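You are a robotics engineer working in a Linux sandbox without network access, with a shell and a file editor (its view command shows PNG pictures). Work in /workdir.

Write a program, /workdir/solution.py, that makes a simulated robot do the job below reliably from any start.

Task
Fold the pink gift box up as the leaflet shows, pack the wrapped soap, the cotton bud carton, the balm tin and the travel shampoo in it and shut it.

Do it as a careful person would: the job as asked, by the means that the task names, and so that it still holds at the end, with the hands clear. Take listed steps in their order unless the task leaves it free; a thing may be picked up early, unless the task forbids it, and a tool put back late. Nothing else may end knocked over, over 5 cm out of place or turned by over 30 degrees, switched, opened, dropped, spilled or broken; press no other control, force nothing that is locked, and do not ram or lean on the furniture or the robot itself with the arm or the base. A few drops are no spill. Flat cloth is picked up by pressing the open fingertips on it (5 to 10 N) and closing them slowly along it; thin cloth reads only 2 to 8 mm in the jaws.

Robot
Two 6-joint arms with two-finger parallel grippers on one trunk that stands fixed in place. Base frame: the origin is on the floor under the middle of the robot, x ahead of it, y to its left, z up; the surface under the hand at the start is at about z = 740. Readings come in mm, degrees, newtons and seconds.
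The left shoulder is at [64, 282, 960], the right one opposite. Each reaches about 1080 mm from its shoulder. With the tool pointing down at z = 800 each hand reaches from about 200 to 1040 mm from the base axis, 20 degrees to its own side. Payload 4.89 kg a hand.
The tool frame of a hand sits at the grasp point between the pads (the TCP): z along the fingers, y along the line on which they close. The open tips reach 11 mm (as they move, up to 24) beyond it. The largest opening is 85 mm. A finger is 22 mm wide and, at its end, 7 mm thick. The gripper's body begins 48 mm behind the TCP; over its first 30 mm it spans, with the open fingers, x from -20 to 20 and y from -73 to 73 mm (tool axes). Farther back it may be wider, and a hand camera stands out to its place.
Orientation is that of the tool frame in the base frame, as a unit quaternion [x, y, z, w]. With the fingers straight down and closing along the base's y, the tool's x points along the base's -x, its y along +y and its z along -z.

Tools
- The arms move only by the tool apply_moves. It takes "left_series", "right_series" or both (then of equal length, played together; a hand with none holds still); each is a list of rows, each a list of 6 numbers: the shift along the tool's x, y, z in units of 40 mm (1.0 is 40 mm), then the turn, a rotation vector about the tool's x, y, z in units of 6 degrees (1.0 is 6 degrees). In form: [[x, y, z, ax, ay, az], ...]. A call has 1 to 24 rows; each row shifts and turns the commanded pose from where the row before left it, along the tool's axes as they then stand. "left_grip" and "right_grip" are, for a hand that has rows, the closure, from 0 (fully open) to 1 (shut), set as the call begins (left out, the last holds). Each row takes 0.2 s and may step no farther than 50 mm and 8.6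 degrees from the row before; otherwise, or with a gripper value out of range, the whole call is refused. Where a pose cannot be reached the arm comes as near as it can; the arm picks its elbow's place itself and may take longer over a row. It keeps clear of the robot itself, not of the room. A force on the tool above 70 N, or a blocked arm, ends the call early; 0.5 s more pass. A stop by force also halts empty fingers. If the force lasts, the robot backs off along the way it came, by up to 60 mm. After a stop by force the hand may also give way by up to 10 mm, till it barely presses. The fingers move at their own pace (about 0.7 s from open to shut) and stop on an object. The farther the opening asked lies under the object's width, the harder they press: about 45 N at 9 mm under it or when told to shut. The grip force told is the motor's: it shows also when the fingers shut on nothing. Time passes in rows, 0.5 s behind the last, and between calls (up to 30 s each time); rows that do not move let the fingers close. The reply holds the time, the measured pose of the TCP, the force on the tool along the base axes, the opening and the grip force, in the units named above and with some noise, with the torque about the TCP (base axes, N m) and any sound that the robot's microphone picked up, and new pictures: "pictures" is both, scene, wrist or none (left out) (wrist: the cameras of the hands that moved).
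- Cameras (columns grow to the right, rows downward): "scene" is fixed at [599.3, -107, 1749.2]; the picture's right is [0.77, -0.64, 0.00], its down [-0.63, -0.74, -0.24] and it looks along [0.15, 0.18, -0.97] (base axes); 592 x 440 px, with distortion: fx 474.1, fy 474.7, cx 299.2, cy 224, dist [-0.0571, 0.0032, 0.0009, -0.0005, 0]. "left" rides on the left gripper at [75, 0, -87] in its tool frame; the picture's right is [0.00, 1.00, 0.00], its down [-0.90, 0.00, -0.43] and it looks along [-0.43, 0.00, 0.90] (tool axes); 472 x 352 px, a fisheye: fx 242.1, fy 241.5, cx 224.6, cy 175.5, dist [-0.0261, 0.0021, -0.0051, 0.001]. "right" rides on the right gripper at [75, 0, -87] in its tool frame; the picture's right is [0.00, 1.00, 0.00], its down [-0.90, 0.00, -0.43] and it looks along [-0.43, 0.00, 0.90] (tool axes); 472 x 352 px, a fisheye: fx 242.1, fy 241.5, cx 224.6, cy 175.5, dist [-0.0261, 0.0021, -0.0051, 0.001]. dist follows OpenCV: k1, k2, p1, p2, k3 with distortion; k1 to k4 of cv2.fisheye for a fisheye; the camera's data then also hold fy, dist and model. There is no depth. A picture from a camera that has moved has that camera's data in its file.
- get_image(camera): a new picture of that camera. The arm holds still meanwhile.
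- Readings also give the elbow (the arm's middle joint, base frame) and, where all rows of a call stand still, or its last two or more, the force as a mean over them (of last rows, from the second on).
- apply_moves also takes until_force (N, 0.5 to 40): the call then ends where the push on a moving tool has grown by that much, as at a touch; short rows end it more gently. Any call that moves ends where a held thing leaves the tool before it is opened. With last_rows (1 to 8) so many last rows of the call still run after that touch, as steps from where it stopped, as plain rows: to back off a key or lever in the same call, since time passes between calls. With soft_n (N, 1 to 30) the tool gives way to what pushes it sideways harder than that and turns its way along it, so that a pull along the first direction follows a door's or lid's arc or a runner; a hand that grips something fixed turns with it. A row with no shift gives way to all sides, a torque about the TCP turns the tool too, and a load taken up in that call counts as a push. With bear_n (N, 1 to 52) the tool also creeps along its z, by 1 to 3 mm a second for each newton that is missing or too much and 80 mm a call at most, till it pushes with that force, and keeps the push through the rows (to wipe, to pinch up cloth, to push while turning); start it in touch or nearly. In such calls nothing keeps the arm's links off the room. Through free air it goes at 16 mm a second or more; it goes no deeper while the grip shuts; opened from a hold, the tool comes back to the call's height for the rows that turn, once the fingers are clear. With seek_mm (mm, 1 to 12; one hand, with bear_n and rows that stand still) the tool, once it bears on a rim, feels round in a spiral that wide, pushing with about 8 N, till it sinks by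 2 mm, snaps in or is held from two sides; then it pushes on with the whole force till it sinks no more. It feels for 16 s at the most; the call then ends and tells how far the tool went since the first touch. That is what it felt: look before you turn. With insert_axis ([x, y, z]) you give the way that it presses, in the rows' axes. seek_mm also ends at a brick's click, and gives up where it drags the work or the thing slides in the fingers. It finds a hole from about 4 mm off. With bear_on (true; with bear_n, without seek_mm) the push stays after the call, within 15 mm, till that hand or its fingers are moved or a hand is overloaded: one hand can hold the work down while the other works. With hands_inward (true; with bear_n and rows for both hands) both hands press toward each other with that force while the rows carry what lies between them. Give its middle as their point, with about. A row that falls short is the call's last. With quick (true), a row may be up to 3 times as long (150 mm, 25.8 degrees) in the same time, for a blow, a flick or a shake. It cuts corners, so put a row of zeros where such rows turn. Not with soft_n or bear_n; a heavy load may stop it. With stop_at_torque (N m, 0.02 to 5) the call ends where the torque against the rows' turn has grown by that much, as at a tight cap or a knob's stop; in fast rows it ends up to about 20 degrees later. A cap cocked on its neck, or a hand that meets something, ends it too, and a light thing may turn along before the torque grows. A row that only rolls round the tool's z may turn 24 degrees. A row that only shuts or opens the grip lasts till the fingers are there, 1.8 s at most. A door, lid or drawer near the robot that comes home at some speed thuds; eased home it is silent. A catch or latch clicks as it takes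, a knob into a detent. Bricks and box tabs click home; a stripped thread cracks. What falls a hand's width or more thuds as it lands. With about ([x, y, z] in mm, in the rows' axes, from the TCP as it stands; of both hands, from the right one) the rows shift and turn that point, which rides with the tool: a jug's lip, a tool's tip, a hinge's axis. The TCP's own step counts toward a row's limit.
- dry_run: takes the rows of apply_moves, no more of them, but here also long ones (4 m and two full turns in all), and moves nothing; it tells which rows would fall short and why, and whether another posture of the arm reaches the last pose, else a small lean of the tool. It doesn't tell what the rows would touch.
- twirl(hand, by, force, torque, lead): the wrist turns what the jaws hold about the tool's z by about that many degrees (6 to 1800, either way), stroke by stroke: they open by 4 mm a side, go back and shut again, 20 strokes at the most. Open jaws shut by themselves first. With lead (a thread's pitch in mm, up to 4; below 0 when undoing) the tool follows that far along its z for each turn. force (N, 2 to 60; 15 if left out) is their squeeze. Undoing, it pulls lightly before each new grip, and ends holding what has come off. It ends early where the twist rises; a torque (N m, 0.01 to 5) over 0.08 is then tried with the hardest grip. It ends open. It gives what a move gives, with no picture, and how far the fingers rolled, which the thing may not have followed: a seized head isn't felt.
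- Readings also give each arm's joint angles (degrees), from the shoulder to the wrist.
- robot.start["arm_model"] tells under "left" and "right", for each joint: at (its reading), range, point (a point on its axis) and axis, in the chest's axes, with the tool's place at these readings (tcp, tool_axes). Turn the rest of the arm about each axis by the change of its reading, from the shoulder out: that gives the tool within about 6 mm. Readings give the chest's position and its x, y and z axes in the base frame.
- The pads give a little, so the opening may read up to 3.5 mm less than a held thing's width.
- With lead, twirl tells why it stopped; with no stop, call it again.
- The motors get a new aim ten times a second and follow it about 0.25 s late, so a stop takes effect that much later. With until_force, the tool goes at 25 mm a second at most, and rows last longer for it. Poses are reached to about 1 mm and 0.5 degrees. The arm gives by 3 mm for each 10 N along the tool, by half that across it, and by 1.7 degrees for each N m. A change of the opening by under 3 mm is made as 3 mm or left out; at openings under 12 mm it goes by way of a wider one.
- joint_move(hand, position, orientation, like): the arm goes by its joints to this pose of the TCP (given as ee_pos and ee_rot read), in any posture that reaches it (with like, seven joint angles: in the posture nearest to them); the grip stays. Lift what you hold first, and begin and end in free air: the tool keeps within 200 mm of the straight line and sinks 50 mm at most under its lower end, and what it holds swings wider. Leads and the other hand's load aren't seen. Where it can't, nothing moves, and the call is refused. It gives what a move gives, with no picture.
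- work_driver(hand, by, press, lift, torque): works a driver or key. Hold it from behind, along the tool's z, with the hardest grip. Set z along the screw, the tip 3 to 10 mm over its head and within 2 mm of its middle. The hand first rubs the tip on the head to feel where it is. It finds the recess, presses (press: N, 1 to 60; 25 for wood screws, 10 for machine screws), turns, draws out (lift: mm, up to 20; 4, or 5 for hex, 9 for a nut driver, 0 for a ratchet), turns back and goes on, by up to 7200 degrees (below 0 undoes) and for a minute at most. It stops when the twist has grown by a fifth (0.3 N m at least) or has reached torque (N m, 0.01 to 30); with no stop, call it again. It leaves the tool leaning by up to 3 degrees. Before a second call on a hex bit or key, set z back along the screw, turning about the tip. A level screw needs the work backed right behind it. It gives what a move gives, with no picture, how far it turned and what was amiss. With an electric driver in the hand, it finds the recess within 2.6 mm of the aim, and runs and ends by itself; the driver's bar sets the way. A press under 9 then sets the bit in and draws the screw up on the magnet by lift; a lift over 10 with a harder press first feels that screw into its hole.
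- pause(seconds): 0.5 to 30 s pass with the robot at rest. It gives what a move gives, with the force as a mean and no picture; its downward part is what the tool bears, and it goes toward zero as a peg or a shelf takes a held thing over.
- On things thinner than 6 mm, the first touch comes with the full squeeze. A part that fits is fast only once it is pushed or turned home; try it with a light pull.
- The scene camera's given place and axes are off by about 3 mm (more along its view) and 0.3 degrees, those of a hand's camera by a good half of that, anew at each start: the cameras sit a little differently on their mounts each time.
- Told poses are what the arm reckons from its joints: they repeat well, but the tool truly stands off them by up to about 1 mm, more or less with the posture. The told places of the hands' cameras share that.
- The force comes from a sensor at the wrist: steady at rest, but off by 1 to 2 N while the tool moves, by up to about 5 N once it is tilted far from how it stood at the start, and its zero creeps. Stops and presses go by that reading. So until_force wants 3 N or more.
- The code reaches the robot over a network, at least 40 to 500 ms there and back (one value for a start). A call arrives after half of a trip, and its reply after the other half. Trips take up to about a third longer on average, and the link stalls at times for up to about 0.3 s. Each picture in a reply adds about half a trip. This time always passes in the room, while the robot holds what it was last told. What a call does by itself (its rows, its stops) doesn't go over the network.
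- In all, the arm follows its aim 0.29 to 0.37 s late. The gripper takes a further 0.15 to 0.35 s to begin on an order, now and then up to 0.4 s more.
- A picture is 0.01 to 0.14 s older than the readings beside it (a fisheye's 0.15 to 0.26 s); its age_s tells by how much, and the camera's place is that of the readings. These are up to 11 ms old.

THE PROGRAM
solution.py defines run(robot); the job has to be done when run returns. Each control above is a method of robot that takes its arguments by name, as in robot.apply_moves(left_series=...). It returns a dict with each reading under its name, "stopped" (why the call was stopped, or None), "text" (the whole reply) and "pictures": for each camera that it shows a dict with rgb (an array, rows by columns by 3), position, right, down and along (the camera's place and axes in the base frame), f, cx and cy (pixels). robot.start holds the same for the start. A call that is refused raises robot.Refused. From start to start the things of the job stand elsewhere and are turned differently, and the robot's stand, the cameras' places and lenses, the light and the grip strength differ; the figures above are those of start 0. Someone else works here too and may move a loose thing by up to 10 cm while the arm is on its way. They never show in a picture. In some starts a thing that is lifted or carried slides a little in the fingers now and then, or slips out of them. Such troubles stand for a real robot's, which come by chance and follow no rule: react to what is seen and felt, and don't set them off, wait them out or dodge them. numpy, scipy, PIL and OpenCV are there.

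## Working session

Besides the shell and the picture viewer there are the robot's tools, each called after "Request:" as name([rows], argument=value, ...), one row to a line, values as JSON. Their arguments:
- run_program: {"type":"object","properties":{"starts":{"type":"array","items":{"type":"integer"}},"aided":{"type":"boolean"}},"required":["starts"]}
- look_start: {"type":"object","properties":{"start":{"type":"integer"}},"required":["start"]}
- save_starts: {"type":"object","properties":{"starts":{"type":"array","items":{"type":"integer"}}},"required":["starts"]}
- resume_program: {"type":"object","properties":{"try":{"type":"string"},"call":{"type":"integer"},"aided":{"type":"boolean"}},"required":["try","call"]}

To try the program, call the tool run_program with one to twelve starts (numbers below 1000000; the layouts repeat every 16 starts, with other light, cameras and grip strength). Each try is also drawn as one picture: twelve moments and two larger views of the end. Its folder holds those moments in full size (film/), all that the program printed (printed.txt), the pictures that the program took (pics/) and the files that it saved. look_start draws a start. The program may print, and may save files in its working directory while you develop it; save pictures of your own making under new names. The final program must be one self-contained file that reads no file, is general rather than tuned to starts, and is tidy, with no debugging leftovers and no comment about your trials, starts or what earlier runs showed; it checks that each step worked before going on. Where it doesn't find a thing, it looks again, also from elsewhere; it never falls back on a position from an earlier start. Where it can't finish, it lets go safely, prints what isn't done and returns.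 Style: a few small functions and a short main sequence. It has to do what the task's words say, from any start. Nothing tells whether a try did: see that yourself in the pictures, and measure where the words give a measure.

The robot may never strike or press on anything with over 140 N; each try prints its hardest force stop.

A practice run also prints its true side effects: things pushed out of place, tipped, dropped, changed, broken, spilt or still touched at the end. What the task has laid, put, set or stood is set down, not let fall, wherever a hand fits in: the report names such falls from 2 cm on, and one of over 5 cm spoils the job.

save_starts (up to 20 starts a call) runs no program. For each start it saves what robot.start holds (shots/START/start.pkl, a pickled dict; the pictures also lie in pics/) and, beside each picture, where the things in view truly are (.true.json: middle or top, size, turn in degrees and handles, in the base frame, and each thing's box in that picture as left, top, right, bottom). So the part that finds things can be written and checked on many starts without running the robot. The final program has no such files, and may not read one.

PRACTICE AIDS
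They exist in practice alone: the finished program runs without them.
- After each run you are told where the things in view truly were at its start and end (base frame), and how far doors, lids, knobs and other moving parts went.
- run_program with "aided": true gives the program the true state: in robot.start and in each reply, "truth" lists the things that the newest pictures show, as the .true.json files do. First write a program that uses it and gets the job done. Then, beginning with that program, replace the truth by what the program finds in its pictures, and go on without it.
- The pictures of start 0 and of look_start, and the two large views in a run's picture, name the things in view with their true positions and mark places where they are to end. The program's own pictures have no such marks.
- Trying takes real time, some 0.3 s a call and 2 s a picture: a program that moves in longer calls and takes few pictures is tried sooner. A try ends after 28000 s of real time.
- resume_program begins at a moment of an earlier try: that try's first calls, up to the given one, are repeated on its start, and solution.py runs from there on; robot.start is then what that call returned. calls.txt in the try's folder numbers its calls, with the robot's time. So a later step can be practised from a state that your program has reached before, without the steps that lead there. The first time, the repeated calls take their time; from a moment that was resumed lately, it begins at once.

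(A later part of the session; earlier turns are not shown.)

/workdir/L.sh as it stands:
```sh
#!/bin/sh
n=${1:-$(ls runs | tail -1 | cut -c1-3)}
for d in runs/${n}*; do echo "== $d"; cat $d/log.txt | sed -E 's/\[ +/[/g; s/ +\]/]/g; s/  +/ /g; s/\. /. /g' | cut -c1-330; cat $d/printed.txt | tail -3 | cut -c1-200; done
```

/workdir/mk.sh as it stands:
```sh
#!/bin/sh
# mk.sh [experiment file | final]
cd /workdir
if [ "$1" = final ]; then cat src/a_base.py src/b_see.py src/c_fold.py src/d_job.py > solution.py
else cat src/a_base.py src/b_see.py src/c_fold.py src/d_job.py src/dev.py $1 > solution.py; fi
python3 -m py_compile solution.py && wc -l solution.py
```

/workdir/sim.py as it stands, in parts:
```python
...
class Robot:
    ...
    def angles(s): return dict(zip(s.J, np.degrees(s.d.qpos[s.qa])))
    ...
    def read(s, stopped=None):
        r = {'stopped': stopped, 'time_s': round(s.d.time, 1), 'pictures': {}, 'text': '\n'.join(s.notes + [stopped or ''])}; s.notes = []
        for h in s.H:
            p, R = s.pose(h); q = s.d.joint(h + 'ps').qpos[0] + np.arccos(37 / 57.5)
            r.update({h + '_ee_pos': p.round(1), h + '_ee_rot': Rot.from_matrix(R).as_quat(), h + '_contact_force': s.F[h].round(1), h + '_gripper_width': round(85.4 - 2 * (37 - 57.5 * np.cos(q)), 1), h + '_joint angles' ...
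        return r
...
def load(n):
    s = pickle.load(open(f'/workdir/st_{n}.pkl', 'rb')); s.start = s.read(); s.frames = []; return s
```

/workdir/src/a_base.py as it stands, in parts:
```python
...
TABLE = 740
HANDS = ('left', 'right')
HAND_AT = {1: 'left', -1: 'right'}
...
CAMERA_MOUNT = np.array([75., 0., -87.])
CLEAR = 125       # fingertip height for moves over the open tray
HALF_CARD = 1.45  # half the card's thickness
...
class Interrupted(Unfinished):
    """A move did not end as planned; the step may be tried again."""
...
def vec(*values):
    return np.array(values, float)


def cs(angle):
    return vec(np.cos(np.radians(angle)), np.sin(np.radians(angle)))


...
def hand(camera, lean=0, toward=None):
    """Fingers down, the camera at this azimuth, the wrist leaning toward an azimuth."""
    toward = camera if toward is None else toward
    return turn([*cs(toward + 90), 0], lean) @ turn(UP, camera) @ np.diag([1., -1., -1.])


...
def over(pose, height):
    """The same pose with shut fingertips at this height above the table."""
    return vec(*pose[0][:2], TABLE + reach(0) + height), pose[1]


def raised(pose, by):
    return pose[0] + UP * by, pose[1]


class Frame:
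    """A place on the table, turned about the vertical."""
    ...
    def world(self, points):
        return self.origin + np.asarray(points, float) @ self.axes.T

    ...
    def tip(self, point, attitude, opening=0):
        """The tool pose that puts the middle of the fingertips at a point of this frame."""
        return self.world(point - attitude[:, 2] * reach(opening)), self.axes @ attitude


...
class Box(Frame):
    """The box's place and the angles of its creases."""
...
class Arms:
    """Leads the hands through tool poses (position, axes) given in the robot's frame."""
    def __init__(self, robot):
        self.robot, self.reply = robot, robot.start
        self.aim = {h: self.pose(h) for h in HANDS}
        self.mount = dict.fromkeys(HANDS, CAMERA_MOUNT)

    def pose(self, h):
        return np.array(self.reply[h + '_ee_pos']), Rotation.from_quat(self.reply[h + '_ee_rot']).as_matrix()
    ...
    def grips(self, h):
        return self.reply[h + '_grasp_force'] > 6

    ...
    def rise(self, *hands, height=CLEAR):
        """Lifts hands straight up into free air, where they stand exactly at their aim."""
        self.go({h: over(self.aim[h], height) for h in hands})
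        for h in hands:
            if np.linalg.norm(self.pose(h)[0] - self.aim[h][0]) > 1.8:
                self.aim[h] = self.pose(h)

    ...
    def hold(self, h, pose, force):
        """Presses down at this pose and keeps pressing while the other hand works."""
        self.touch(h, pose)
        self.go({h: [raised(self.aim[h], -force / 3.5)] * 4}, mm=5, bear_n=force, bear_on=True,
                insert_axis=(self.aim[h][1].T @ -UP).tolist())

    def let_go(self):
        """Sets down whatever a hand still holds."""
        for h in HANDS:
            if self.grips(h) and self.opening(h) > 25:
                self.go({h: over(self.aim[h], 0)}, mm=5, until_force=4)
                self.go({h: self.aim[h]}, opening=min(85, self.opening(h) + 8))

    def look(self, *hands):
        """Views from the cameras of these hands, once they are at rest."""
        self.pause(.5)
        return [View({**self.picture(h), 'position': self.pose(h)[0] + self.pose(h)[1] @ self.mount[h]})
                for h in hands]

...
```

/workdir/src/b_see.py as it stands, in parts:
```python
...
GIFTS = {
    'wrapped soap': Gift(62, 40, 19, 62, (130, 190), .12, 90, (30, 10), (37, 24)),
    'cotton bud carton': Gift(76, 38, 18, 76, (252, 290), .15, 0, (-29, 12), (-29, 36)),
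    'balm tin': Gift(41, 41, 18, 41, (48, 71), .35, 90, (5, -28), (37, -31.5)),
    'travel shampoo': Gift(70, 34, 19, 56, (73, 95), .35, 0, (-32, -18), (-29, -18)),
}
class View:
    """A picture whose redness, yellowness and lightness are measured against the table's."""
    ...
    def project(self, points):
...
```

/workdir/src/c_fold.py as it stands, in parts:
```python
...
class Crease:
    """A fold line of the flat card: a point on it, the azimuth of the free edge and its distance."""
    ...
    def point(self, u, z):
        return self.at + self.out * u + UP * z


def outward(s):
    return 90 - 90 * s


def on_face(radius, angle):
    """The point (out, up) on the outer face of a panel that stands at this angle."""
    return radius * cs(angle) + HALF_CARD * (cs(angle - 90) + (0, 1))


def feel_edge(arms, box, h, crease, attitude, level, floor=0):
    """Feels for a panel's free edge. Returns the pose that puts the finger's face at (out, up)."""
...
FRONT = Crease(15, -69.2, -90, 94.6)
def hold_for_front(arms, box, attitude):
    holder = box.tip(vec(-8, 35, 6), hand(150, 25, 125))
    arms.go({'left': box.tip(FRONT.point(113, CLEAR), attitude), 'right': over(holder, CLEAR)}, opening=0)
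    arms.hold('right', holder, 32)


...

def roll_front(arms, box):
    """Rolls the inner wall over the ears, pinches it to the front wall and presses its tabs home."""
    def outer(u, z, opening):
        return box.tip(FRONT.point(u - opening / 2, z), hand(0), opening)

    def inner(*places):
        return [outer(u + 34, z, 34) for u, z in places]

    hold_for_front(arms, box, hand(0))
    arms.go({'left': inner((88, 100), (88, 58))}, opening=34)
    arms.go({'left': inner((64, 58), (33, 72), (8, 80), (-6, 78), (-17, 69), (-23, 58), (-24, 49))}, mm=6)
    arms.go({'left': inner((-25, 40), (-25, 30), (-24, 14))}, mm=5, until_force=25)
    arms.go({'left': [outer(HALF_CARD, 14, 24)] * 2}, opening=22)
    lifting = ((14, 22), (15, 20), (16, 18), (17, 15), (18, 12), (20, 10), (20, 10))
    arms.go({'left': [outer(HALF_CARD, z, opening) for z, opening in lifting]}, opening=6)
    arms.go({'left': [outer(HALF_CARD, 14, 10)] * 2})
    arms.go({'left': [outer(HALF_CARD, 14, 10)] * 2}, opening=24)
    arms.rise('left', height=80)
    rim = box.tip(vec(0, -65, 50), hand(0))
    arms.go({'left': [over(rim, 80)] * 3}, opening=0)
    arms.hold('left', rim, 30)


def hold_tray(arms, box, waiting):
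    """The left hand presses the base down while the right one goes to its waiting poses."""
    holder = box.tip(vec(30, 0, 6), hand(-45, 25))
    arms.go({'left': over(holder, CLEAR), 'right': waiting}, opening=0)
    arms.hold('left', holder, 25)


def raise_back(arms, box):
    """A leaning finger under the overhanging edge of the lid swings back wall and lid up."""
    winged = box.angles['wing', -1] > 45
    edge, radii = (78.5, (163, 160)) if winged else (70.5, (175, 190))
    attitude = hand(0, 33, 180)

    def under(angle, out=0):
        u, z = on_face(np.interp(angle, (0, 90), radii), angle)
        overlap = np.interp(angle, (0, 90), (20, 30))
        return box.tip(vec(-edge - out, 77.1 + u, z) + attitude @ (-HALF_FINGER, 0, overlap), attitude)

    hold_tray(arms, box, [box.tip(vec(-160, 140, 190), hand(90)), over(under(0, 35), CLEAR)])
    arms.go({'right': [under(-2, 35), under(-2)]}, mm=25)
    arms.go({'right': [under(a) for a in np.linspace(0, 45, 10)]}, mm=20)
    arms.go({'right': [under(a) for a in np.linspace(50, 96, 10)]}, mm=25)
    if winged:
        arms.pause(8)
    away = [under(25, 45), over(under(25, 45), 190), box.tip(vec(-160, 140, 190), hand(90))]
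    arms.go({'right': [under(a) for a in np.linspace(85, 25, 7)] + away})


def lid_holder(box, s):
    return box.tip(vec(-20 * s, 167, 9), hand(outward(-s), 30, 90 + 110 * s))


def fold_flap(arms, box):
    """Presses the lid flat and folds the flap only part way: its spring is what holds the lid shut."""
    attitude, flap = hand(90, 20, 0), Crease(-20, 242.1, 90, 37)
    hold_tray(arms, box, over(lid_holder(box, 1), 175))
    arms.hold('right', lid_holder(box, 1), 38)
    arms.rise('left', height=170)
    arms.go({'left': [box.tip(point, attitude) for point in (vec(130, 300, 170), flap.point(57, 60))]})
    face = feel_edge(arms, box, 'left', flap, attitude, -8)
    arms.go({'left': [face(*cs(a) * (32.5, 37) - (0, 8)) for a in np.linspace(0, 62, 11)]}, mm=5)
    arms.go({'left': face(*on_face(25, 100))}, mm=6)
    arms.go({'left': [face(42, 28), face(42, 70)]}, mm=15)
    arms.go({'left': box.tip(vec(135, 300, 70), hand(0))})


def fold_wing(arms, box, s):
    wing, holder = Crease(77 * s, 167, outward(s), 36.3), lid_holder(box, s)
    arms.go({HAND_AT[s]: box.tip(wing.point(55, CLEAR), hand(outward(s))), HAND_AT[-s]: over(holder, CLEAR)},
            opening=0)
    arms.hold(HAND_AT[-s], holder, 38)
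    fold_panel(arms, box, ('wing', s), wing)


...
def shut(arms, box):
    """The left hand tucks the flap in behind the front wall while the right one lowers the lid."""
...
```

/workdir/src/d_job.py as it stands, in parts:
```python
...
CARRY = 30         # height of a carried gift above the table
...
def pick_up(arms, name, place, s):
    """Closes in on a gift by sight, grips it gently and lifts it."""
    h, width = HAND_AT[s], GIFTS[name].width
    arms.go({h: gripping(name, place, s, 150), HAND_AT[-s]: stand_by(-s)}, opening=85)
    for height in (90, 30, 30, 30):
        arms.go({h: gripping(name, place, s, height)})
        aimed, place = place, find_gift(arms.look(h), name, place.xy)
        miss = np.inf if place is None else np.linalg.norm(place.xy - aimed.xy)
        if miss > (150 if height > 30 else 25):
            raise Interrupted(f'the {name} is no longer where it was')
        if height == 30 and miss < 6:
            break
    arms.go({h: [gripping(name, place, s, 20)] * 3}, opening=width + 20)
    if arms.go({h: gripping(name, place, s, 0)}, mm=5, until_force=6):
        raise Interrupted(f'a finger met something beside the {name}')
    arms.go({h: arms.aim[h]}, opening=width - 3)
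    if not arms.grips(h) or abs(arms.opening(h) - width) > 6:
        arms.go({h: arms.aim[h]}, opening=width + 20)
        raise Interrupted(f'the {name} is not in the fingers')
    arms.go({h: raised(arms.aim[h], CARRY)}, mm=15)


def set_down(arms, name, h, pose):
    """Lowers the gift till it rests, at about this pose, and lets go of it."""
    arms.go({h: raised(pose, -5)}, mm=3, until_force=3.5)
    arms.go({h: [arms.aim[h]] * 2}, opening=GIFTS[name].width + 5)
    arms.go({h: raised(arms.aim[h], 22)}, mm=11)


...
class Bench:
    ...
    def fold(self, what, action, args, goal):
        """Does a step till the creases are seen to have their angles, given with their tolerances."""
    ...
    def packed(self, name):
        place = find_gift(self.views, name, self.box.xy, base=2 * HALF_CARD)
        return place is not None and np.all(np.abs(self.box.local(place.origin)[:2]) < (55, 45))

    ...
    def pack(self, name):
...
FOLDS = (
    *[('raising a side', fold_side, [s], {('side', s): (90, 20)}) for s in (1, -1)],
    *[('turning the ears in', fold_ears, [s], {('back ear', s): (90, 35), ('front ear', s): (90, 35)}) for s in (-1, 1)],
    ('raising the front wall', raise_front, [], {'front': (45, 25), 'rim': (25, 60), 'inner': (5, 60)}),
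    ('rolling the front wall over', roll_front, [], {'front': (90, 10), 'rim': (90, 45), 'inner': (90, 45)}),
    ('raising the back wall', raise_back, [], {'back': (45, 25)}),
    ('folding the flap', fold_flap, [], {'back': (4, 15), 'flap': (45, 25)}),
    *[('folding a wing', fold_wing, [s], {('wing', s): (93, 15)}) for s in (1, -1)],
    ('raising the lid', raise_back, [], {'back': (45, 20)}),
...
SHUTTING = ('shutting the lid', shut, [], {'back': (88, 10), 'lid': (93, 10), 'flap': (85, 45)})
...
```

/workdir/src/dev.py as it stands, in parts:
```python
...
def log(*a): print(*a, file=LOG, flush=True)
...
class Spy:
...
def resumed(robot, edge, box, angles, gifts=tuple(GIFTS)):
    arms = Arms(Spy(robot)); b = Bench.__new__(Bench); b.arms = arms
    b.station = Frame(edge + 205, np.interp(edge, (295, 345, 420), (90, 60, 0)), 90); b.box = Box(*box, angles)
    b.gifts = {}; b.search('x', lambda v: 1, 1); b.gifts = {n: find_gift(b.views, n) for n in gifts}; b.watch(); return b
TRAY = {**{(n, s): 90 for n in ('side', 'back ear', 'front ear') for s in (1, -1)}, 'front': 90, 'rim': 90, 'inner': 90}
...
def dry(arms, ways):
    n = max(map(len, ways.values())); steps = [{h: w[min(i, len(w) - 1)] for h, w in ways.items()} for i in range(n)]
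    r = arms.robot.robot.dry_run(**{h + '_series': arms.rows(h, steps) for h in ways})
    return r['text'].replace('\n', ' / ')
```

```bash
cd /workdir && python3 - <<'EOF'
import re
p='src/c_fold.py'; s=open(p).read()
old=s[s.index('def roll_front'):s.index('def raise_back')]
new='''def roll_front(arms, box):
    """Rolls the inner wall over the ears, pinches it to the front wall and presses its tabs home."""
    def outer(u, z, opening):
        return box.tip(FRONT.point(u - opening / 2, z), hand(0), opening)

    def inner(*places):
        return [outer(u + 34, z, 34) for u, z in places]

    hold_for_front(arms, box, hand(0))
    arms.go({'left': inner((88, 100), (88, 58))}, opening=34)
    over_top = ((33, 72), (8, 80), (-6, 78), (-17, 69)) if box.angles['rim'] < 30 else ((20, 58), (-5, 60))
    arms.go({'left': inner((64, 58), *over_top, (-23, 58), (-24, 49))}, mm=6)
    arms.go({'left': inner((-25, 40), (-25, 30), (-24, 14))}, mm=5, until_force=25)
    arms.go({'left': [outer(HALF_CARD, 14, 24)] * 2}, opening=22)
    lifting = ((14, 22), (15, 20), (16, 18), (17, 15), (18, 12), (20, 10), (20, 10))
    arms.go({'left': [outer(HALF_CARD, z, opening) for z, opening in lifting]}, opening=6)
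    for z in range(22, 32, 2):
        arms.go({'left': [outer(HALF_CARD, z, 10)] * 3})
        if arms.opening('left') < 11.5:
            break
    arms.go({'left': [outer(HALF_CARD, z, 10) for z in (14, 11, 8, 8)]}, opening=2)
    arms.go({'left': arms.aim['left']}, opening=24)
    arms.rise('left', height=80)
    rim = box.tip(vec(0, -65, 50), hand(0))
    arms.go({'left': [over(rim, 80)] * 3}, opening=0)
    arms.hold('left', rim, 30)


def hold_tray(arms, box, s, waiting):
    """The hand of side s presses the base down while the other one goes to its waiting poses."""
    holder = box.tip(vec(30 * s, 0, 6), hand(90 - 135 * s, 25))
    arms.go({HAND_AT[s]: over(holder, CLEAR), HAND_AT[-s]: waiting}, opening=0)
    arms.hold(HAND_AT[s], holder, 25)


'''
s=s.replace(old,new)
s=s.replace("hold_tray(arms, box, [box.tip(vec(-160","hold_tray(arms, box, 1, [box.tip(vec(-160")
old=s[s.index('def fold_flap'):s.index('def fold_wing')]
new='''def fold_flap(arms, box):
    """Presses the lid flat and folds the flap only part way: its spring is what holds the lid shut."""
    attitude, flap = hand(90, 20, 180), Crease(20, 242.1, 90, 37)
    hold_tray(arms, box, -1, over(lid_holder(box, -1), 175))
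    arms.hold('left', lid_holder(box, -1), 38)
    arms.rise('right', height=170)
    arms.go({'right': [box.tip(point, attitude) for point in (vec(-120, 280, 170), flap.point(57, 60))]})
    face = feel_edge(arms, box, 'right', flap, attitude, -8)
    arms.go({'right': [face(*cs(a) * (32.5, 37) - (0, 8)) for a in np.linspace(0, 62, 11)]}, mm=5)
    arms.go({'right': face(*on_face(25, 100))}, mm=6)
    arms.go({'right': [face(42, 28), face(42, 70)]}, mm=15)
    arms.go({'right': box.tip(vec(-125, 280, 70), hand(150))})


'''
s=s.replace(old,new)
open(p,'w').write(s)
EOF
cat >> src/dev.py <<'EOF'
class DryArms(Arms):
    def __init__(s, real): s.real = real; s.aim = dict(real.aim); s.keys = []; s.mount = real.mount
    def pose(s, h): return s.aim[h]
    def opening(s, h): return 10
    def pause(s, t): pass
    def go(s, ways, mm=40, opening=None, **o):
        ways = {h: [w] if isinstance(w, tuple) else w for h, w in ways.items()}; n = max(map(len, ways.values()))
        tag = [f'{f.name}:{f.lineno}' for f in traceback.extract_stack()[-3:-1]][-1]
        for i in range(n):
            s.aim = {**s.aim, **{h: w[min(i, len(w) - 1)] for h, w in ways.items()}}
            last = s.keys[-1][1] if s.keys else None
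            if not last or i == n - 1 or i % 3 == 0 or max(np.linalg.norm(last[h][0] - s.aim[h][0]) for h in HANDS) > 50:
                if not last or max(np.linalg.norm(last[h][0] - s.aim[h][0]) + 100 * np.abs(last[h][1] - s.aim[h][1]).max() for h in HANDS) > 14: s.keys.append((f'{tag}.{i}', s.aim))
        return 'until_force' in o
def watch_pose(a, box):
    a.rise(*HANDS, height=190); place = Frame(*box.xy, 90)
    a.go({HAND_AT[s]: place.tip(vec(130 * s, 50, 190), hand(outward(s), 20)) for s in (1, -1)})
def dry_step(arms, box, action, *args):
    import re
    a = DryArms(arms); watch_pose(a, box); a.keys = a.keys[-1:]; action(a, box, *args); watch_pose(a, box); out = []
    for i in range(0, len(a.keys), 20):
        part = a.keys[:1] * (i > 0) + a.keys[max(0, i - 1):i + 20]
        try: t = dry(arms, {h: [k[1][h] for k in part] for h in HANDS})
        except Exception as e: t = 'REFUSED ' + str(e)[:80]
        if 'every row' not in t:
            for m in re.finditer(r'(left|right) hand would fall short: row ([\d, ]+) \((.*?)\)', t): out.append(f"{m[1]} {[part[int(k) - 1][0] for k in m[2].split(',')][:4]} {m[3][:90]}")
            if not out: out.append(t[:200])
    return out
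EOF
cat > x2.py <<'EOF'
def experiment(robot):
    arms = Arms(Spy(robot))
    for bx, by in ((490, 90), (505, 100), (505, 70), (535, 66), (550, 60), (598, 18), (645, 0), (670, 0)):
        ang = {}
        for what, action, args, goal in (*FOLDS, SHUTTING):
            for o in dry_step(arms, Box(bx, by, 90, ang), action, *args): log((bx, by), action.__name__, args, o)
            ang.update({k: v[0] for k, v in goal.items()})
EOF
./mk.sh x2.py
```

```text
1097 solution.py
```

Request:
resume_program(try="021_start13", call=240, aided=true)

```text
start 13: the program ran to its end; ended at 571 s after 136 calls; force stops 0; side effects: none; picture: runs/024_start13/film.png
truly, at the start (base frame, mm): pink gift box middle [508.0, 58.0, 741.0], turned -136.0 degrees; wrapped soap middle [448.0, 377.0, 749.0], turned -8.0 degrees; pink gift box inside top [509.0, 57.0, 743.0], turned -136.0 degrees; cotton bud carton middle [654.0, 310.0, 749.0], turned -11.0 degrees; balm tin middle [693.0, -265.0, 749.0], turned -105.0 degrees; travel shampoo middle [641.0, -391.0, 749.0], turned 151.0 degrees; pink gift box right lid wing middle [566.0, -137.0, 741.0], turned to 0.0 degrees (shut 90.0, open 0.0); pink gift box right back ear middle [497.0, -79.0, 741.0], turned to 0.0 degrees (shut 90.0, open 0.0); pink gift box left front ear middle [517.0, 198.0, 741.0], turned to -0.0 degrees (shut 90.0, open 0.0); pink gift box lid middle [632.0, -70.0, 741.0], turned to 0.0 degrees (shut 90.0, open 0.0); pink gift box back wall middle [572.0, -8.0, 741.0], turned to -0.0 degrees (shut 90.0, open 0.0); pink gift box lid flap middle [689.0, -129.0, 741.0], turned to 0.0 degrees (shut 90.0, open 0.0); pink gift box right side middle [433.0, -14.0, 741.0], turned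 to 0.0 degrees (shut 90.0, open 0.0); pink gift box left side middle [583.0, 131.0, 741.0], turned to 0.0 degrees (shut 90.0, open 0.0); pink gift box left lid wing middle [701.0, -7.0, 741.0], turned to 0.0 degrees (shut 90.0, open 0.0); pink gift box inner wall middle [408.0, 161.0, 741.0], turned to 0.0 degrees (shut 90.0, open 0.0)
truly, at the end (base frame, mm): pink gift box middle [505.0, 94.0, 742.0], turned 90.0 degrees; wrapped soap middle [448.0, 377.0, 749.0], turned -8.0 degrees; pink gift box inside top [503.0, 94.0, 743.0], turned 90.0 degrees; cotton bud carton middle [694.0, 391.0, 749.0], turned -13.0 degrees; balm tin middle [693.0, -265.0, 749.0], turned -105.0 degrees; travel shampoo middle [641.0, -391.0, 749.0], turned 151.0 degrees; pink gift box left lid wing middle [346.0, -1.0, 808.0], turned to -0.0 degrees (shut 90.0, open 0.0); pink gift box right lid wing middle [345.0, 187.0, 808.0], turned to 0.1 degrees (shut 90.0, open 0.0); pink gift box right side middle [504.0, 175.0, 764.0], turned to 90.0 degrees (shut 90.0, open 0.0); pink gift box left side middle [505.0, 12.0, 764.0], turned to 90.2 degrees (shut 90.0, open 0.0); pink gift box right back ear middle [441.0, 149.0, 764.0], turned to 93.8 degrees (shut 90.0, open 0.0); pink gift box left back ear middle [442.0, 37.0, 764.0], turned to 95.6 degrees (shut 90.0, open 0.0); pink gift box lid middle [348.0, 93.0, 807.0], turned to 0.4 degrees (shut 90.0, open 0.0); pink gift box lid flap middle [282.0, 92.0, 856.0], turned to 0.1 degrees (shut 90.0, open 0.0); pink gift box back wall middle [418.0, 93.0, 755.0], turned to 36.4 degrees (shut 90.0, open 0.0); pink gift box wall top middle [571.0, 94.0, 786.0], turned to 94.9 degrees (shut 90.0, open 0.0)
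truly, parts that move: pink gift box right lid wing turns from 90 (shut) to 0 (open) degrees: 0 at the start, 0 to 0.1 on the way, 0.1 at the end; pink gift box right back ear turns from 90 (shut) to 0 (open) degrees: 0 at the start, 0 to 93.8 on the way, 93.8 at the end; pink gift box left front ear turns from 90 (shut) to 0 (open) degrees: -0 at the start, -0 to -0 on the way, -0 at the end; pink gift box lid turns from 90 (shut) to 0 (open) degrees: 0 at the start, 0 to 0.4 on the way, 0.4 at the end; pink gift box back wall turns from 90 (shut) to 0 (open) degrees: -0 at the start, -0 to 36.4 on the way, 36.4 at the end; pink gift box lid flap turns from 90 (shut) to 0 (open) degrees: 0 at the start, 0 to 0.1 on the way, 0.1 at the end; pink gift box right side turns from 90 (shut) to 0 (open) degrees: 0 at the start, 0 to 90 on the way, 90 at the end; pink gift box left side turns from 90 (shut) to 0 (open) degrees: 0 at the start, 0 to 90.2 on the way, 90.2 at the end
```

```bash
cd /workdir && cut -c1-260 runs/024_start13/log.txt | head -60
```

```text
real 76s
```

```bash
cd /workdir
python3 - <<'EOF'
p='src/a_base.py'; s=open(p).read()
old=s[s.index('    def let_go'):s.index('    def look')]
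new='''    def let_go(self):
        """Sets down a gift that is still carried and frees fingers that still pinch the card."""
        for h in HANDS:
            if self.grips(h) and self.opening(h) > 5:
                if self.carrying == h:
                    self.go({h: over(self.aim[h], 0)}, mm=5, until_force=4)
                self.go({h: self.aim[h]}, opening=min(85, self.opening(h) + 10))
        self.carrying = None

'''
s=s.replace(old,new)
s=s.replace("""        self.mount = dict.fromkeys(HANDS, CAMERA_MOUNT)
""","""        self.mount = dict.fromkeys(HANDS, CAMERA_MOUNT)
        self.carrying = None
""")
open(p,'w').write(s)
p='src/d_job.py'; s=open(p).read()
s=s.replace("""    arms.go({h: raised(arms.aim[h], CARRY)}, mm=15)
""","""    arms.carrying = h
    arms.go({h: raised(arms.aim[h], CARRY)}, mm=15)
""")
s=s.replace("""    arms.go({h: [arms.aim[h]] * 2}, opening=GIFTS[name].width + 5)
""","""    arms.carrying = None
    arms.go({h: [arms.aim[h]] * 2}, opening=GIFTS[name].width + 5)
""")
s=s.replace("""    *[('folding a wing', fold_wing, [s], {('wing', s): (93, 15)}) for s in (1, -1)],""","""    *[('folding a wing', fold_wing, [s], {('wing', s): (93, 15)}) for s in (-1, 1)],""")
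open(p,'w').write(s)
p='src/c_fold.py'; s=open(p).read()
s=s.replace("""    arms.go({'left': inner((-25, 40), (-25, 30), (-24, 14))}, mm=5, until_force=25)
""","""    if arms.go({'left': inner((-25, 40), (-25, 30), (-24, 14))}, mm=5, until_force=25):
        if arms.aim['left'][0][2] > outer(0, 24, 34)[0][2]:
            raise Interrupted('the inner wall is stuck')
""")
open(p,'w').write(s)
EOF
cat > x3.py <<'EOF'
def experiment(robot):
    if robot.start['time_s'] < 400:
        b = resumed(robot, 448, (659, 1, 91), {**TRAY, 'front': 50, 'rim': 50, 'inner': 30}); rest = FOLDS[5:6]
    else:
        b = resumed(robot, 294, (503, 93, 90), {**TRAY, 'back': 37}); rest = FOLDS[7:]
    for step in rest: b.fold(*step)
    if len(rest) > 1:
        for name in GIFTS: b.pack(name)
        b.fold(*SHUTTING)
EOF
./mk.sh x3.py
```

```text
1106 solution.py
```

Request:
resume_program(try="021_start13", call=240, aided=true)

```text
start 13: the program ran to its end; ended at 975 s after 222 calls; force stops 0; side effects: none; picture: runs/025_start13/film.png
truly, at the start (base frame, mm): pink gift box middle [508.0, 58.0, 741.0], turned -136.0 degrees; wrapped soap middle [448.0, 377.0, 749.0], turned -8.0 degrees; pink gift box inside top [509.0, 57.0, 743.0], turned -136.0 degrees; cotton bud carton middle [654.0, 310.0, 749.0], turned -11.0 degrees; balm tin middle [693.0, -265.0, 749.0], turned -105.0 degrees; travel shampoo middle [641.0, -391.0, 749.0], turned 151.0 degrees; pink gift box right lid wing middle [566.0, -137.0, 741.0], turned to 0.0 degrees (shut 90.0, open 0.0); pink gift box right back ear middle [497.0, -79.0, 741.0], turned to 0.0 degrees (shut 90.0, open 0.0); pink gift box left front ear middle [517.0, 198.0, 741.0], turned to -0.0 degrees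 (shut 90.0, open 0.0); pink gift box lid middle [632.0, -70.0, 741.0], turned to 0.0 degrees (shut 90.0, open 0.0); pink gift box back wall middle [572.0, -8.0, 741.0], turned to -0.0 degrees (shut 90.0, open 0.0); pink gift box lid flap middle [689.0, -129.0, 741.0], turned to 0.0 degrees (shut 90.0, open 0.0); pink gift box right side middle [433.0, -14.0, 741.0], turned to 0.0 degrees (shut 90.0, open 0.0); pink gift box left side middle [583.0, 131.0, 741.0], turned to 0.0 degrees (shut 90.0, open 0.0); pink gift box left lid wing middle [701.0, -7.0, 741.0], turned to 0.0 degrees (shut 90.0, open 0.0); pink gift box inner wall middle [408.0, 161.0, 741.0], turned to 0.0 degrees (shut 90.0, open 0.0)
truly, at the end (base frame, mm): pink gift box middle [508.0, 95.0, 741.0], turned 89.0 degrees; pink gift box left lid wing middle [504.0, 19.0, 778.0], turned to 94.4 degrees (shut 90.0, open 0.0); pink gift box right lid wing middle [506.0, 170.0, 778.0], turned to 94.3 degrees (shut 90.0, open 0.0); pink gift box left side middle [507.0, 13.0, 764.0], turned to 90.2 degrees (shut 90.0, open 0.0); pink gift box right side middle [510.0, 176.0, 764.0], turned to 90.0 degrees (shut 90.0, open 0.0); pink gift box lid middle [500.0, 95.0, 795.0], turned to 86.2 degrees (shut 90.0, open 0.0); pink gift box back wall middle [438.0, 96.0, 764.0], turned to 86.5 degrees (shut 90.0, open 0.0); pink gift box wall top middle [575.0, 93.0, 786.0], turned to 94.8 degrees (shut 90.0, open 0.0); pink gift box inner wall middle [571.0, 94.0, 764.0], turned to 84.3 degrees (shut 90.0, open 0.0); pink gift box front wall middle [578.0, 93.0, 764.0], turned to 89.4 degrees (shut 90.0, open 0.0); gift box leaflet middle [893.0, 8.0, 873.0], turned -103.0 degrees
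truly, parts that move: pink gift box right lid wing turns from 90 (shut) to 0 (open) degrees: 0 at the start, 0 to 158.5 on the way, 94.3 at the end; pink gift box right back ear turns from 90 (shut) to 0 (open) degrees: 0 at the start, 0 to 93.8 on the way, 89.3 at the end; pink gift box left front ear turns from 90 (shut) to 0 (open) degrees: -0 at the start, -0 to 89.6 on the way, 89.6 at the end; pink gift box lid turns from 90 (shut) to 0 (open) degrees: 0 at the start, -2.5 to 86.2 on the way, 86.2 at the end; pink gift box back wall turns from 90 (shut) to 0 (open) degrees: -0 at the start, -0 to 90.7 on the way, 86.5 at the end; pink gift box lid flap turns from 90 (shut) to 0 (open) degrees: 0 at the start, -0.6 to 95.3 on the way, 90.8 at the end; pink gift box right side turns from 90 (shut) to 0 (open) degrees: 0 at the start, 0 to 90 on the way, 90 at the end; pink gift box left side turns from 90 (shut) to 0 (open) degrees: 0 at the start, 0 to 90.2 on the way, 90.2 at the end
Looking again: stopped in row 5 (right hand): the held thing left the tool; the commanded pose is now the measured one
```

```bash
cd /workdir && ./L.sh 025
```

```text
== runs/025_start13
[15] t=538 watch off[4.4 2.5 -0.2] err[-1.6 -1.5 -0.2] be+=90/94 be-=90/96 s+=90/90 s-=90/90 back=37/36 front=90/89 rim=90/95 inner=90/84
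[15] > fold_flap
[36] t=586 watch off[6.6 3.7 0.3] err[-0.4 -0.3 0.3] back=7/6 flap=44/47
[36] > fold_wing -1
[56] t=635 watch off[6.5 3. -0.4] err[-0.5 -1. -0.4] w-=96/94
[56] > fold_wing 1
[76] t=685 watch off[6.2 3.7 0.3] err[-0.8 -0.3 0.3] w+=89/94 back=7/9
[76] > raise_back
[93] t=735 watch off[8.7 4.1 -0.1] err[0.7 0.1 -0.1] back=45/45
[93] > fetch wrapped soap
 [97] see wrappe base0 [-0.8 -0.2 0.4] (749.0, 0)
 [100] see wrappe base0 [-0.6 -0.1 0.9] (749.0, 0)
 [107] see wrappe base30 [-2.4 0.5 0.] (779.0, 0)
[119] t=778 watch off[9.2 3.1 -0.2] err[1.2 -0.9 -0.2]
 [119] see wrappe base3 [-4.8 -0.4 0.] (752.0, 0)
 inside wrap[36 21 12 -90 0]
[119] > fetch cotton bud carton
 [123] see cotton base0 [-1. -0.7 -0.7] (749.0, 0)
 [126] see cotton base0 [-1. -0.6 -0.4] (749.0, 0)
 [133] see cotton base30 [-0.6 0.4 0.] (779.0, 0)
[147] t=827 watch off[8.9 4.2 0.2] err[0.9 0.2 0.2] fe+=90/90
 [147] see cotton base3 [-1.8 -5.7 0.4] (752.0, 0)
 inside wrap[36 21 12 -90 0] cott[-30 32 12 -2 0]
[147] > fetch balm tin
 [151] see balm t base0 [-0.5 -1.5 0.] (749.0, 0)
 [154] see balm t base0 [-1. -2. 0.] (749.0, 0)
 [161] see balm t base30 [0.1 -1.6 -0.] (779.0, 0)
[173] t=872 watch off[8.7 3. -0.2] err[0.7 -1. -0.2] fe-=90/90
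 [173] see balm t base3 [-0.6 0.7 -0.] (752.0, 0)
 inside wrap[37 22 12 -90 0] cott[-30 32 12 -2 0] balm[38 -32 12 -14 0]
[173] > fetch travel shampoo
 [177] see travel base0 [8.2 11.9 -0.7] (749.0, 1)
 [180] see travel base0 [8.2 11.9 -0.7] (749.0, 1)
 [187] see travel base30 None (779.0, 1)
[199] t=914 watch off[8.6 2.9 -0.3] err[0.6 -1.1 -0.3]
 [199] see travel base3 [-0.9 -5.6 0.] (752.0, 1)
 inside wrap[36 22 12 -90 0] cott[-30 32 12 -2 0] balm[38 -32 12 -15 0] trav[-44 -19 12 -90 1]
[199] > shut
 [216] note: stopped in row 5 (right hand): the held thing left the tool; the commanded pose is now the measured one
[216] INTERRUPTED stopped in row 5 (right hand): the held thing left the tool; the commanded pose is now the measured one ['shut:699', 'go:213']
[222] t=973 watch off[9.9 4. -0.6] err[0.9 -1. 0.4] back=87/86 lid=87/86 flap=86/91 be+=90/89 be-=90/89
real 738s
Looking again: stopped in row 5 (right hand): the held thing left the tool; the commanded pose is now the measured one
```

View /workdir/runs/025_start13/film.png

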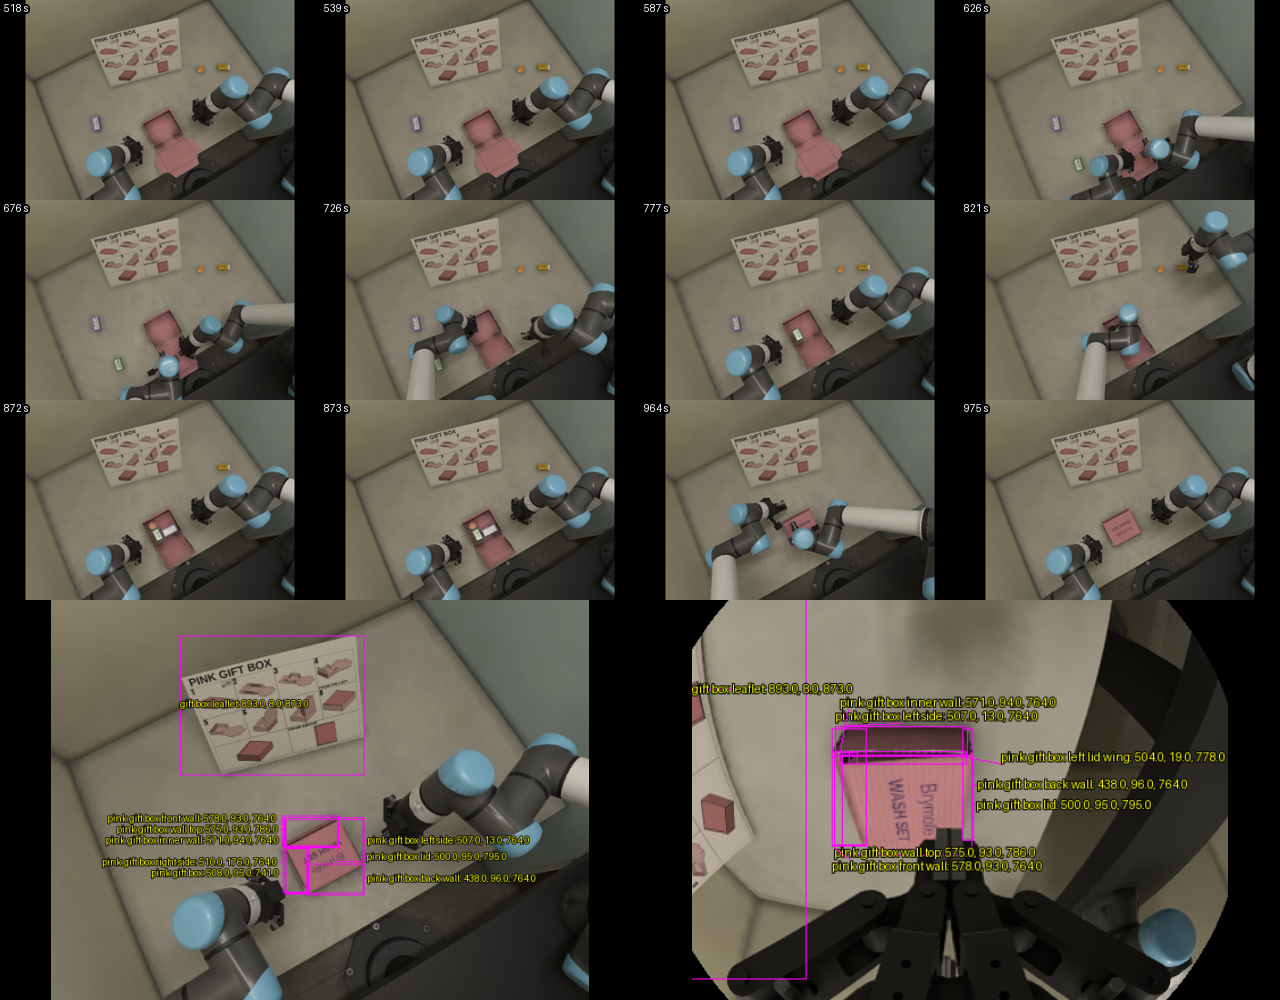

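```bash
cd /workdir
python3 - <<'EOF'
import pickle, cv2, numpy as np
ims=[]
for n in ('g177','g180','g187','g133','g107','g161'):
    d=pickle.load(open(f'runs/025_start13/{n}.pkl','rb')); ims.append(d['pics'][0]['rgb'][...,::-1])
cv2.imwrite('t.png',np.vstack([np.hstack(ims[:3]),np.hstack(ims[3:])]))
EOF
sed -n 195,222p runs/025_start13/calls.txt | tr '\n' ';'
```

```text
195 412.5 s apply_moves;196 415.4 s apply_moves;197 421.2 s pause;198 423.6 s apply_moves;199 425.6 s apply_moves;200 429.5 s apply_moves;201 430.9 s pause;202 431.3 s get_image;203 431.8 s get_image;204 432.8 s get_image;205 435.8 s apply_moves;206 438.0 s apply_moves;207 439.8 s apply_moves;208 441.8 s apply_moves;209 443.4 s apply_moves;210 449.2 s apply_moves;211 450.6 s apply_moves;212 453.3 s apply_moves;213 455.4 s apply_moves;214 458.5 s apply_moves;215 459.9 s apply_moves;216 462.6 s apply_moves;217 465.0 s apply_moves;218 466.6 s apply_moves;219 468.1 s apply_moves;220 469.9 s apply_moves;221 472.0 s apply_moves;222 475.0 s apply_moves;
```

View /workdir/t.png

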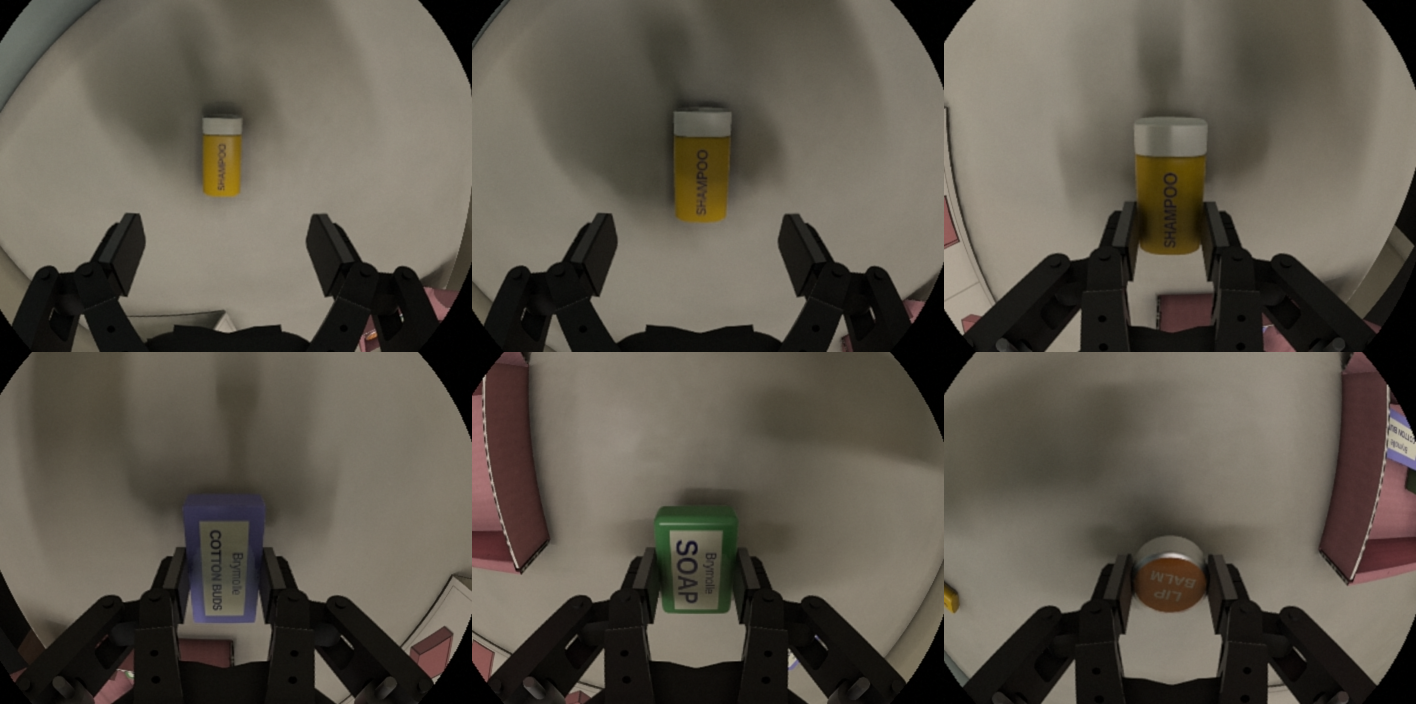

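```bash
cd /workdir && cat > tv2.py <<'EOF'
import pickle, glob, sys
exec(open('src/a_base.py').read()+open('src/b_see.py').read())
np.set_printoptions(precision=2, suppress=True, linewidth=200)
for f in sorted(glob.glob('runs/*/g*.pkl')):
    d=pickle.load(open(f,'rb')); name,near,radius,base=d['args']; t=d['truth'].get(name)
    if not t: continue
    g=GIFTS[name]; out=[]
    for p in d['pics']:
        v=View(p); c=np.array(t['centre']); F=Frame(c[0],c[1],t['yaw']+90*(name[0]=='t'))
        pts=F.world([(x,y*(g.width/2-4),c[2]-TABLE+g.height/2) for x in (-18,0,18) for y in (-1,1)] if name[0]!='b' else [(x,y,c[2]-TABLE+9) for x in (-12,12) for y in (-12,12)])
        col=np.median(cv2.remap(v.colour, v.project(pts[None]).astype(np.float32),None,cv2.INTER_LINEAR)[0],axis=0)
        out.append(f'h{np.degrees(np.arctan2(col[1],col[0]))%360:.0f} t{np.hypot(*col[:2]):.2f} l{col[2]:.2f}')
    print(f[5:], name[:6], round(base), out)
EOF
python3 tv2.py
```

```text
Traceback (most recent call last):
  File "/workdir/tv2.py", line 5, in <module>
    d=pickle.load(open(f,'rb')); name,near,radius,base=d['args']; t=d['truth'].get(name)
                                                       ~^^^^^^^^
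KeyError: 'args'
```

```bash
cd /workdir && sed -i "s#glob.glob('runs/\*/g\*.pkl')#glob.glob('runs/02*/g[0-9]*.pkl')#" tv2.py && python3 tv2.py; cat tv1.py
```

```text
020_start0/g018.pkl travel 0 ['h82 t1.38 l-0.73']
020_start0/g021.pkl travel 0 ['h81 t1.29 l-0.88']
020_start14/g018.pkl wrappe 0 ['h155 t0.43 l-0.64']
020_start14/g021.pkl wrappe 0 ['h152 t0.42 l-0.74']
020_start14/g039.pkl cotton 0 ['h270 t0.38 l-0.33']
020_start14/g042.pkl cotton 0 ['h270 t0.34 l-0.49']
020_start14/g060.pkl balm t 0 ['h56 t0.56 l-0.33']
020_start14/g063.pkl balm t 0 ['h58 t0.53 l-0.58']
021_start1/g018.pkl travel 0 ['h82 t1.36 l-0.73']
021_start1/g021.pkl travel 0 ['h82 t1.32 l-0.87']
021_start13/g044.pkl cotton 0 ['h269 t0.38 l-0.37']
021_start13/g047.pkl cotton 0 ['h269 t0.42 l-0.42']
025_start13/g097.pkl wrappe 0 ['h158 t0.44 l-0.75']
025_start13/g100.pkl wrappe 0 ['h155 t0.42 l-0.81']
025_start13/g107.pkl wrappe 30 ['h153 t0.46 l-1.21']
025_start13/g119.pkl wrappe 3 ['h158 t0.29 l-0.33', 'h152 t0.13 l-0.24', 'h176 t0.17 l-0.05']
025_start13/g123.pkl cotton 0 ['h270 t0.38 l-0.39']
025_start13/g126.pkl cotton 0 ['h270 t0.42 l-0.54']
025_start13/g133.pkl cotton 30 ['h266 t0.44 l-0.86']
025_start13/g147.pkl cotton 3 ['h271 t0.41 l-0.07', 'h271 t0.42 l-0.05', 'h291 t0.16 l0.16']
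025_start13/g151.pkl balm t 0 ['h60 t0.58 l-0.42']
025_start13/g154.pkl balm t 0 ['h60 t0.67 l-0.56']
025_start13/g161.pkl balm t 30 ['h56 t0.65 l-1.08']
025_start13/g173.pkl balm t 3 ['h53 t0.59 l-0.33', 'h54 t0.68 l-0.47', 'h38 t0.33 l-0.18']
025_start13/g177.pkl travel 0 ['h83 t1.47 l-0.76']
025_start13/g180.pkl travel 0 ['h82 t1.42 l-1.02']
025_start13/g187.pkl travel 30 ['h82 t1.45 l-1.67']
025_start13/g199.pkl travel 3 ['h74 t0.71 l-0.51', 'h82 t1.49 l-0.67', 'h62 t0.46 l-0.35']
import time, pickle, json, sys
exec(open('src/a_base.py').read()+open('src/b_see.py').read())
np.set_printoptions(precision=1, suppress=True, linewidth=220)
for s in map(int, sys.argv[1:] or range(16)):
    st=pickle.load(open(f'shots/{s}/start.pkl','rb')); T={}
    for c in st['pictures']: T.update({t['name']:t for t in json.load(open(f'shots/{s}/pics/000_{c}.true.json'))['things']})
    t0=time.time(); V=[View(p) for p in st['pictures'].values()]
    b=find_blank(V); t=T['pink gift box']; t1=time.time()
    out=f"{s:2} z{t['foot_top_z'][0]:.0f} edge {find_table_edge(V[:1])} {find_table_edge(V[1:])} box {vec(*b.xy-t['centre'][:2], wrap(b.yaw-t['yaw']))} {t1-t0:.1f}s"
    for n in GIFTS:
        g=find_gift(V,n); t=T.get(n)
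        out+=f" {n.split()[-1][:3]}"+(str(vec(*g.xy-t['centre'][:2], wrap(g.yaw-t['yaw']-90*(n[0]=='t'),180)*(n[0]!='b')).round().astype(int)) if g and t else f' {g and g.xy} {t and t["centre"]}')
    print(out, f'{time.time()-t1:.1f}s', flush=True)
```

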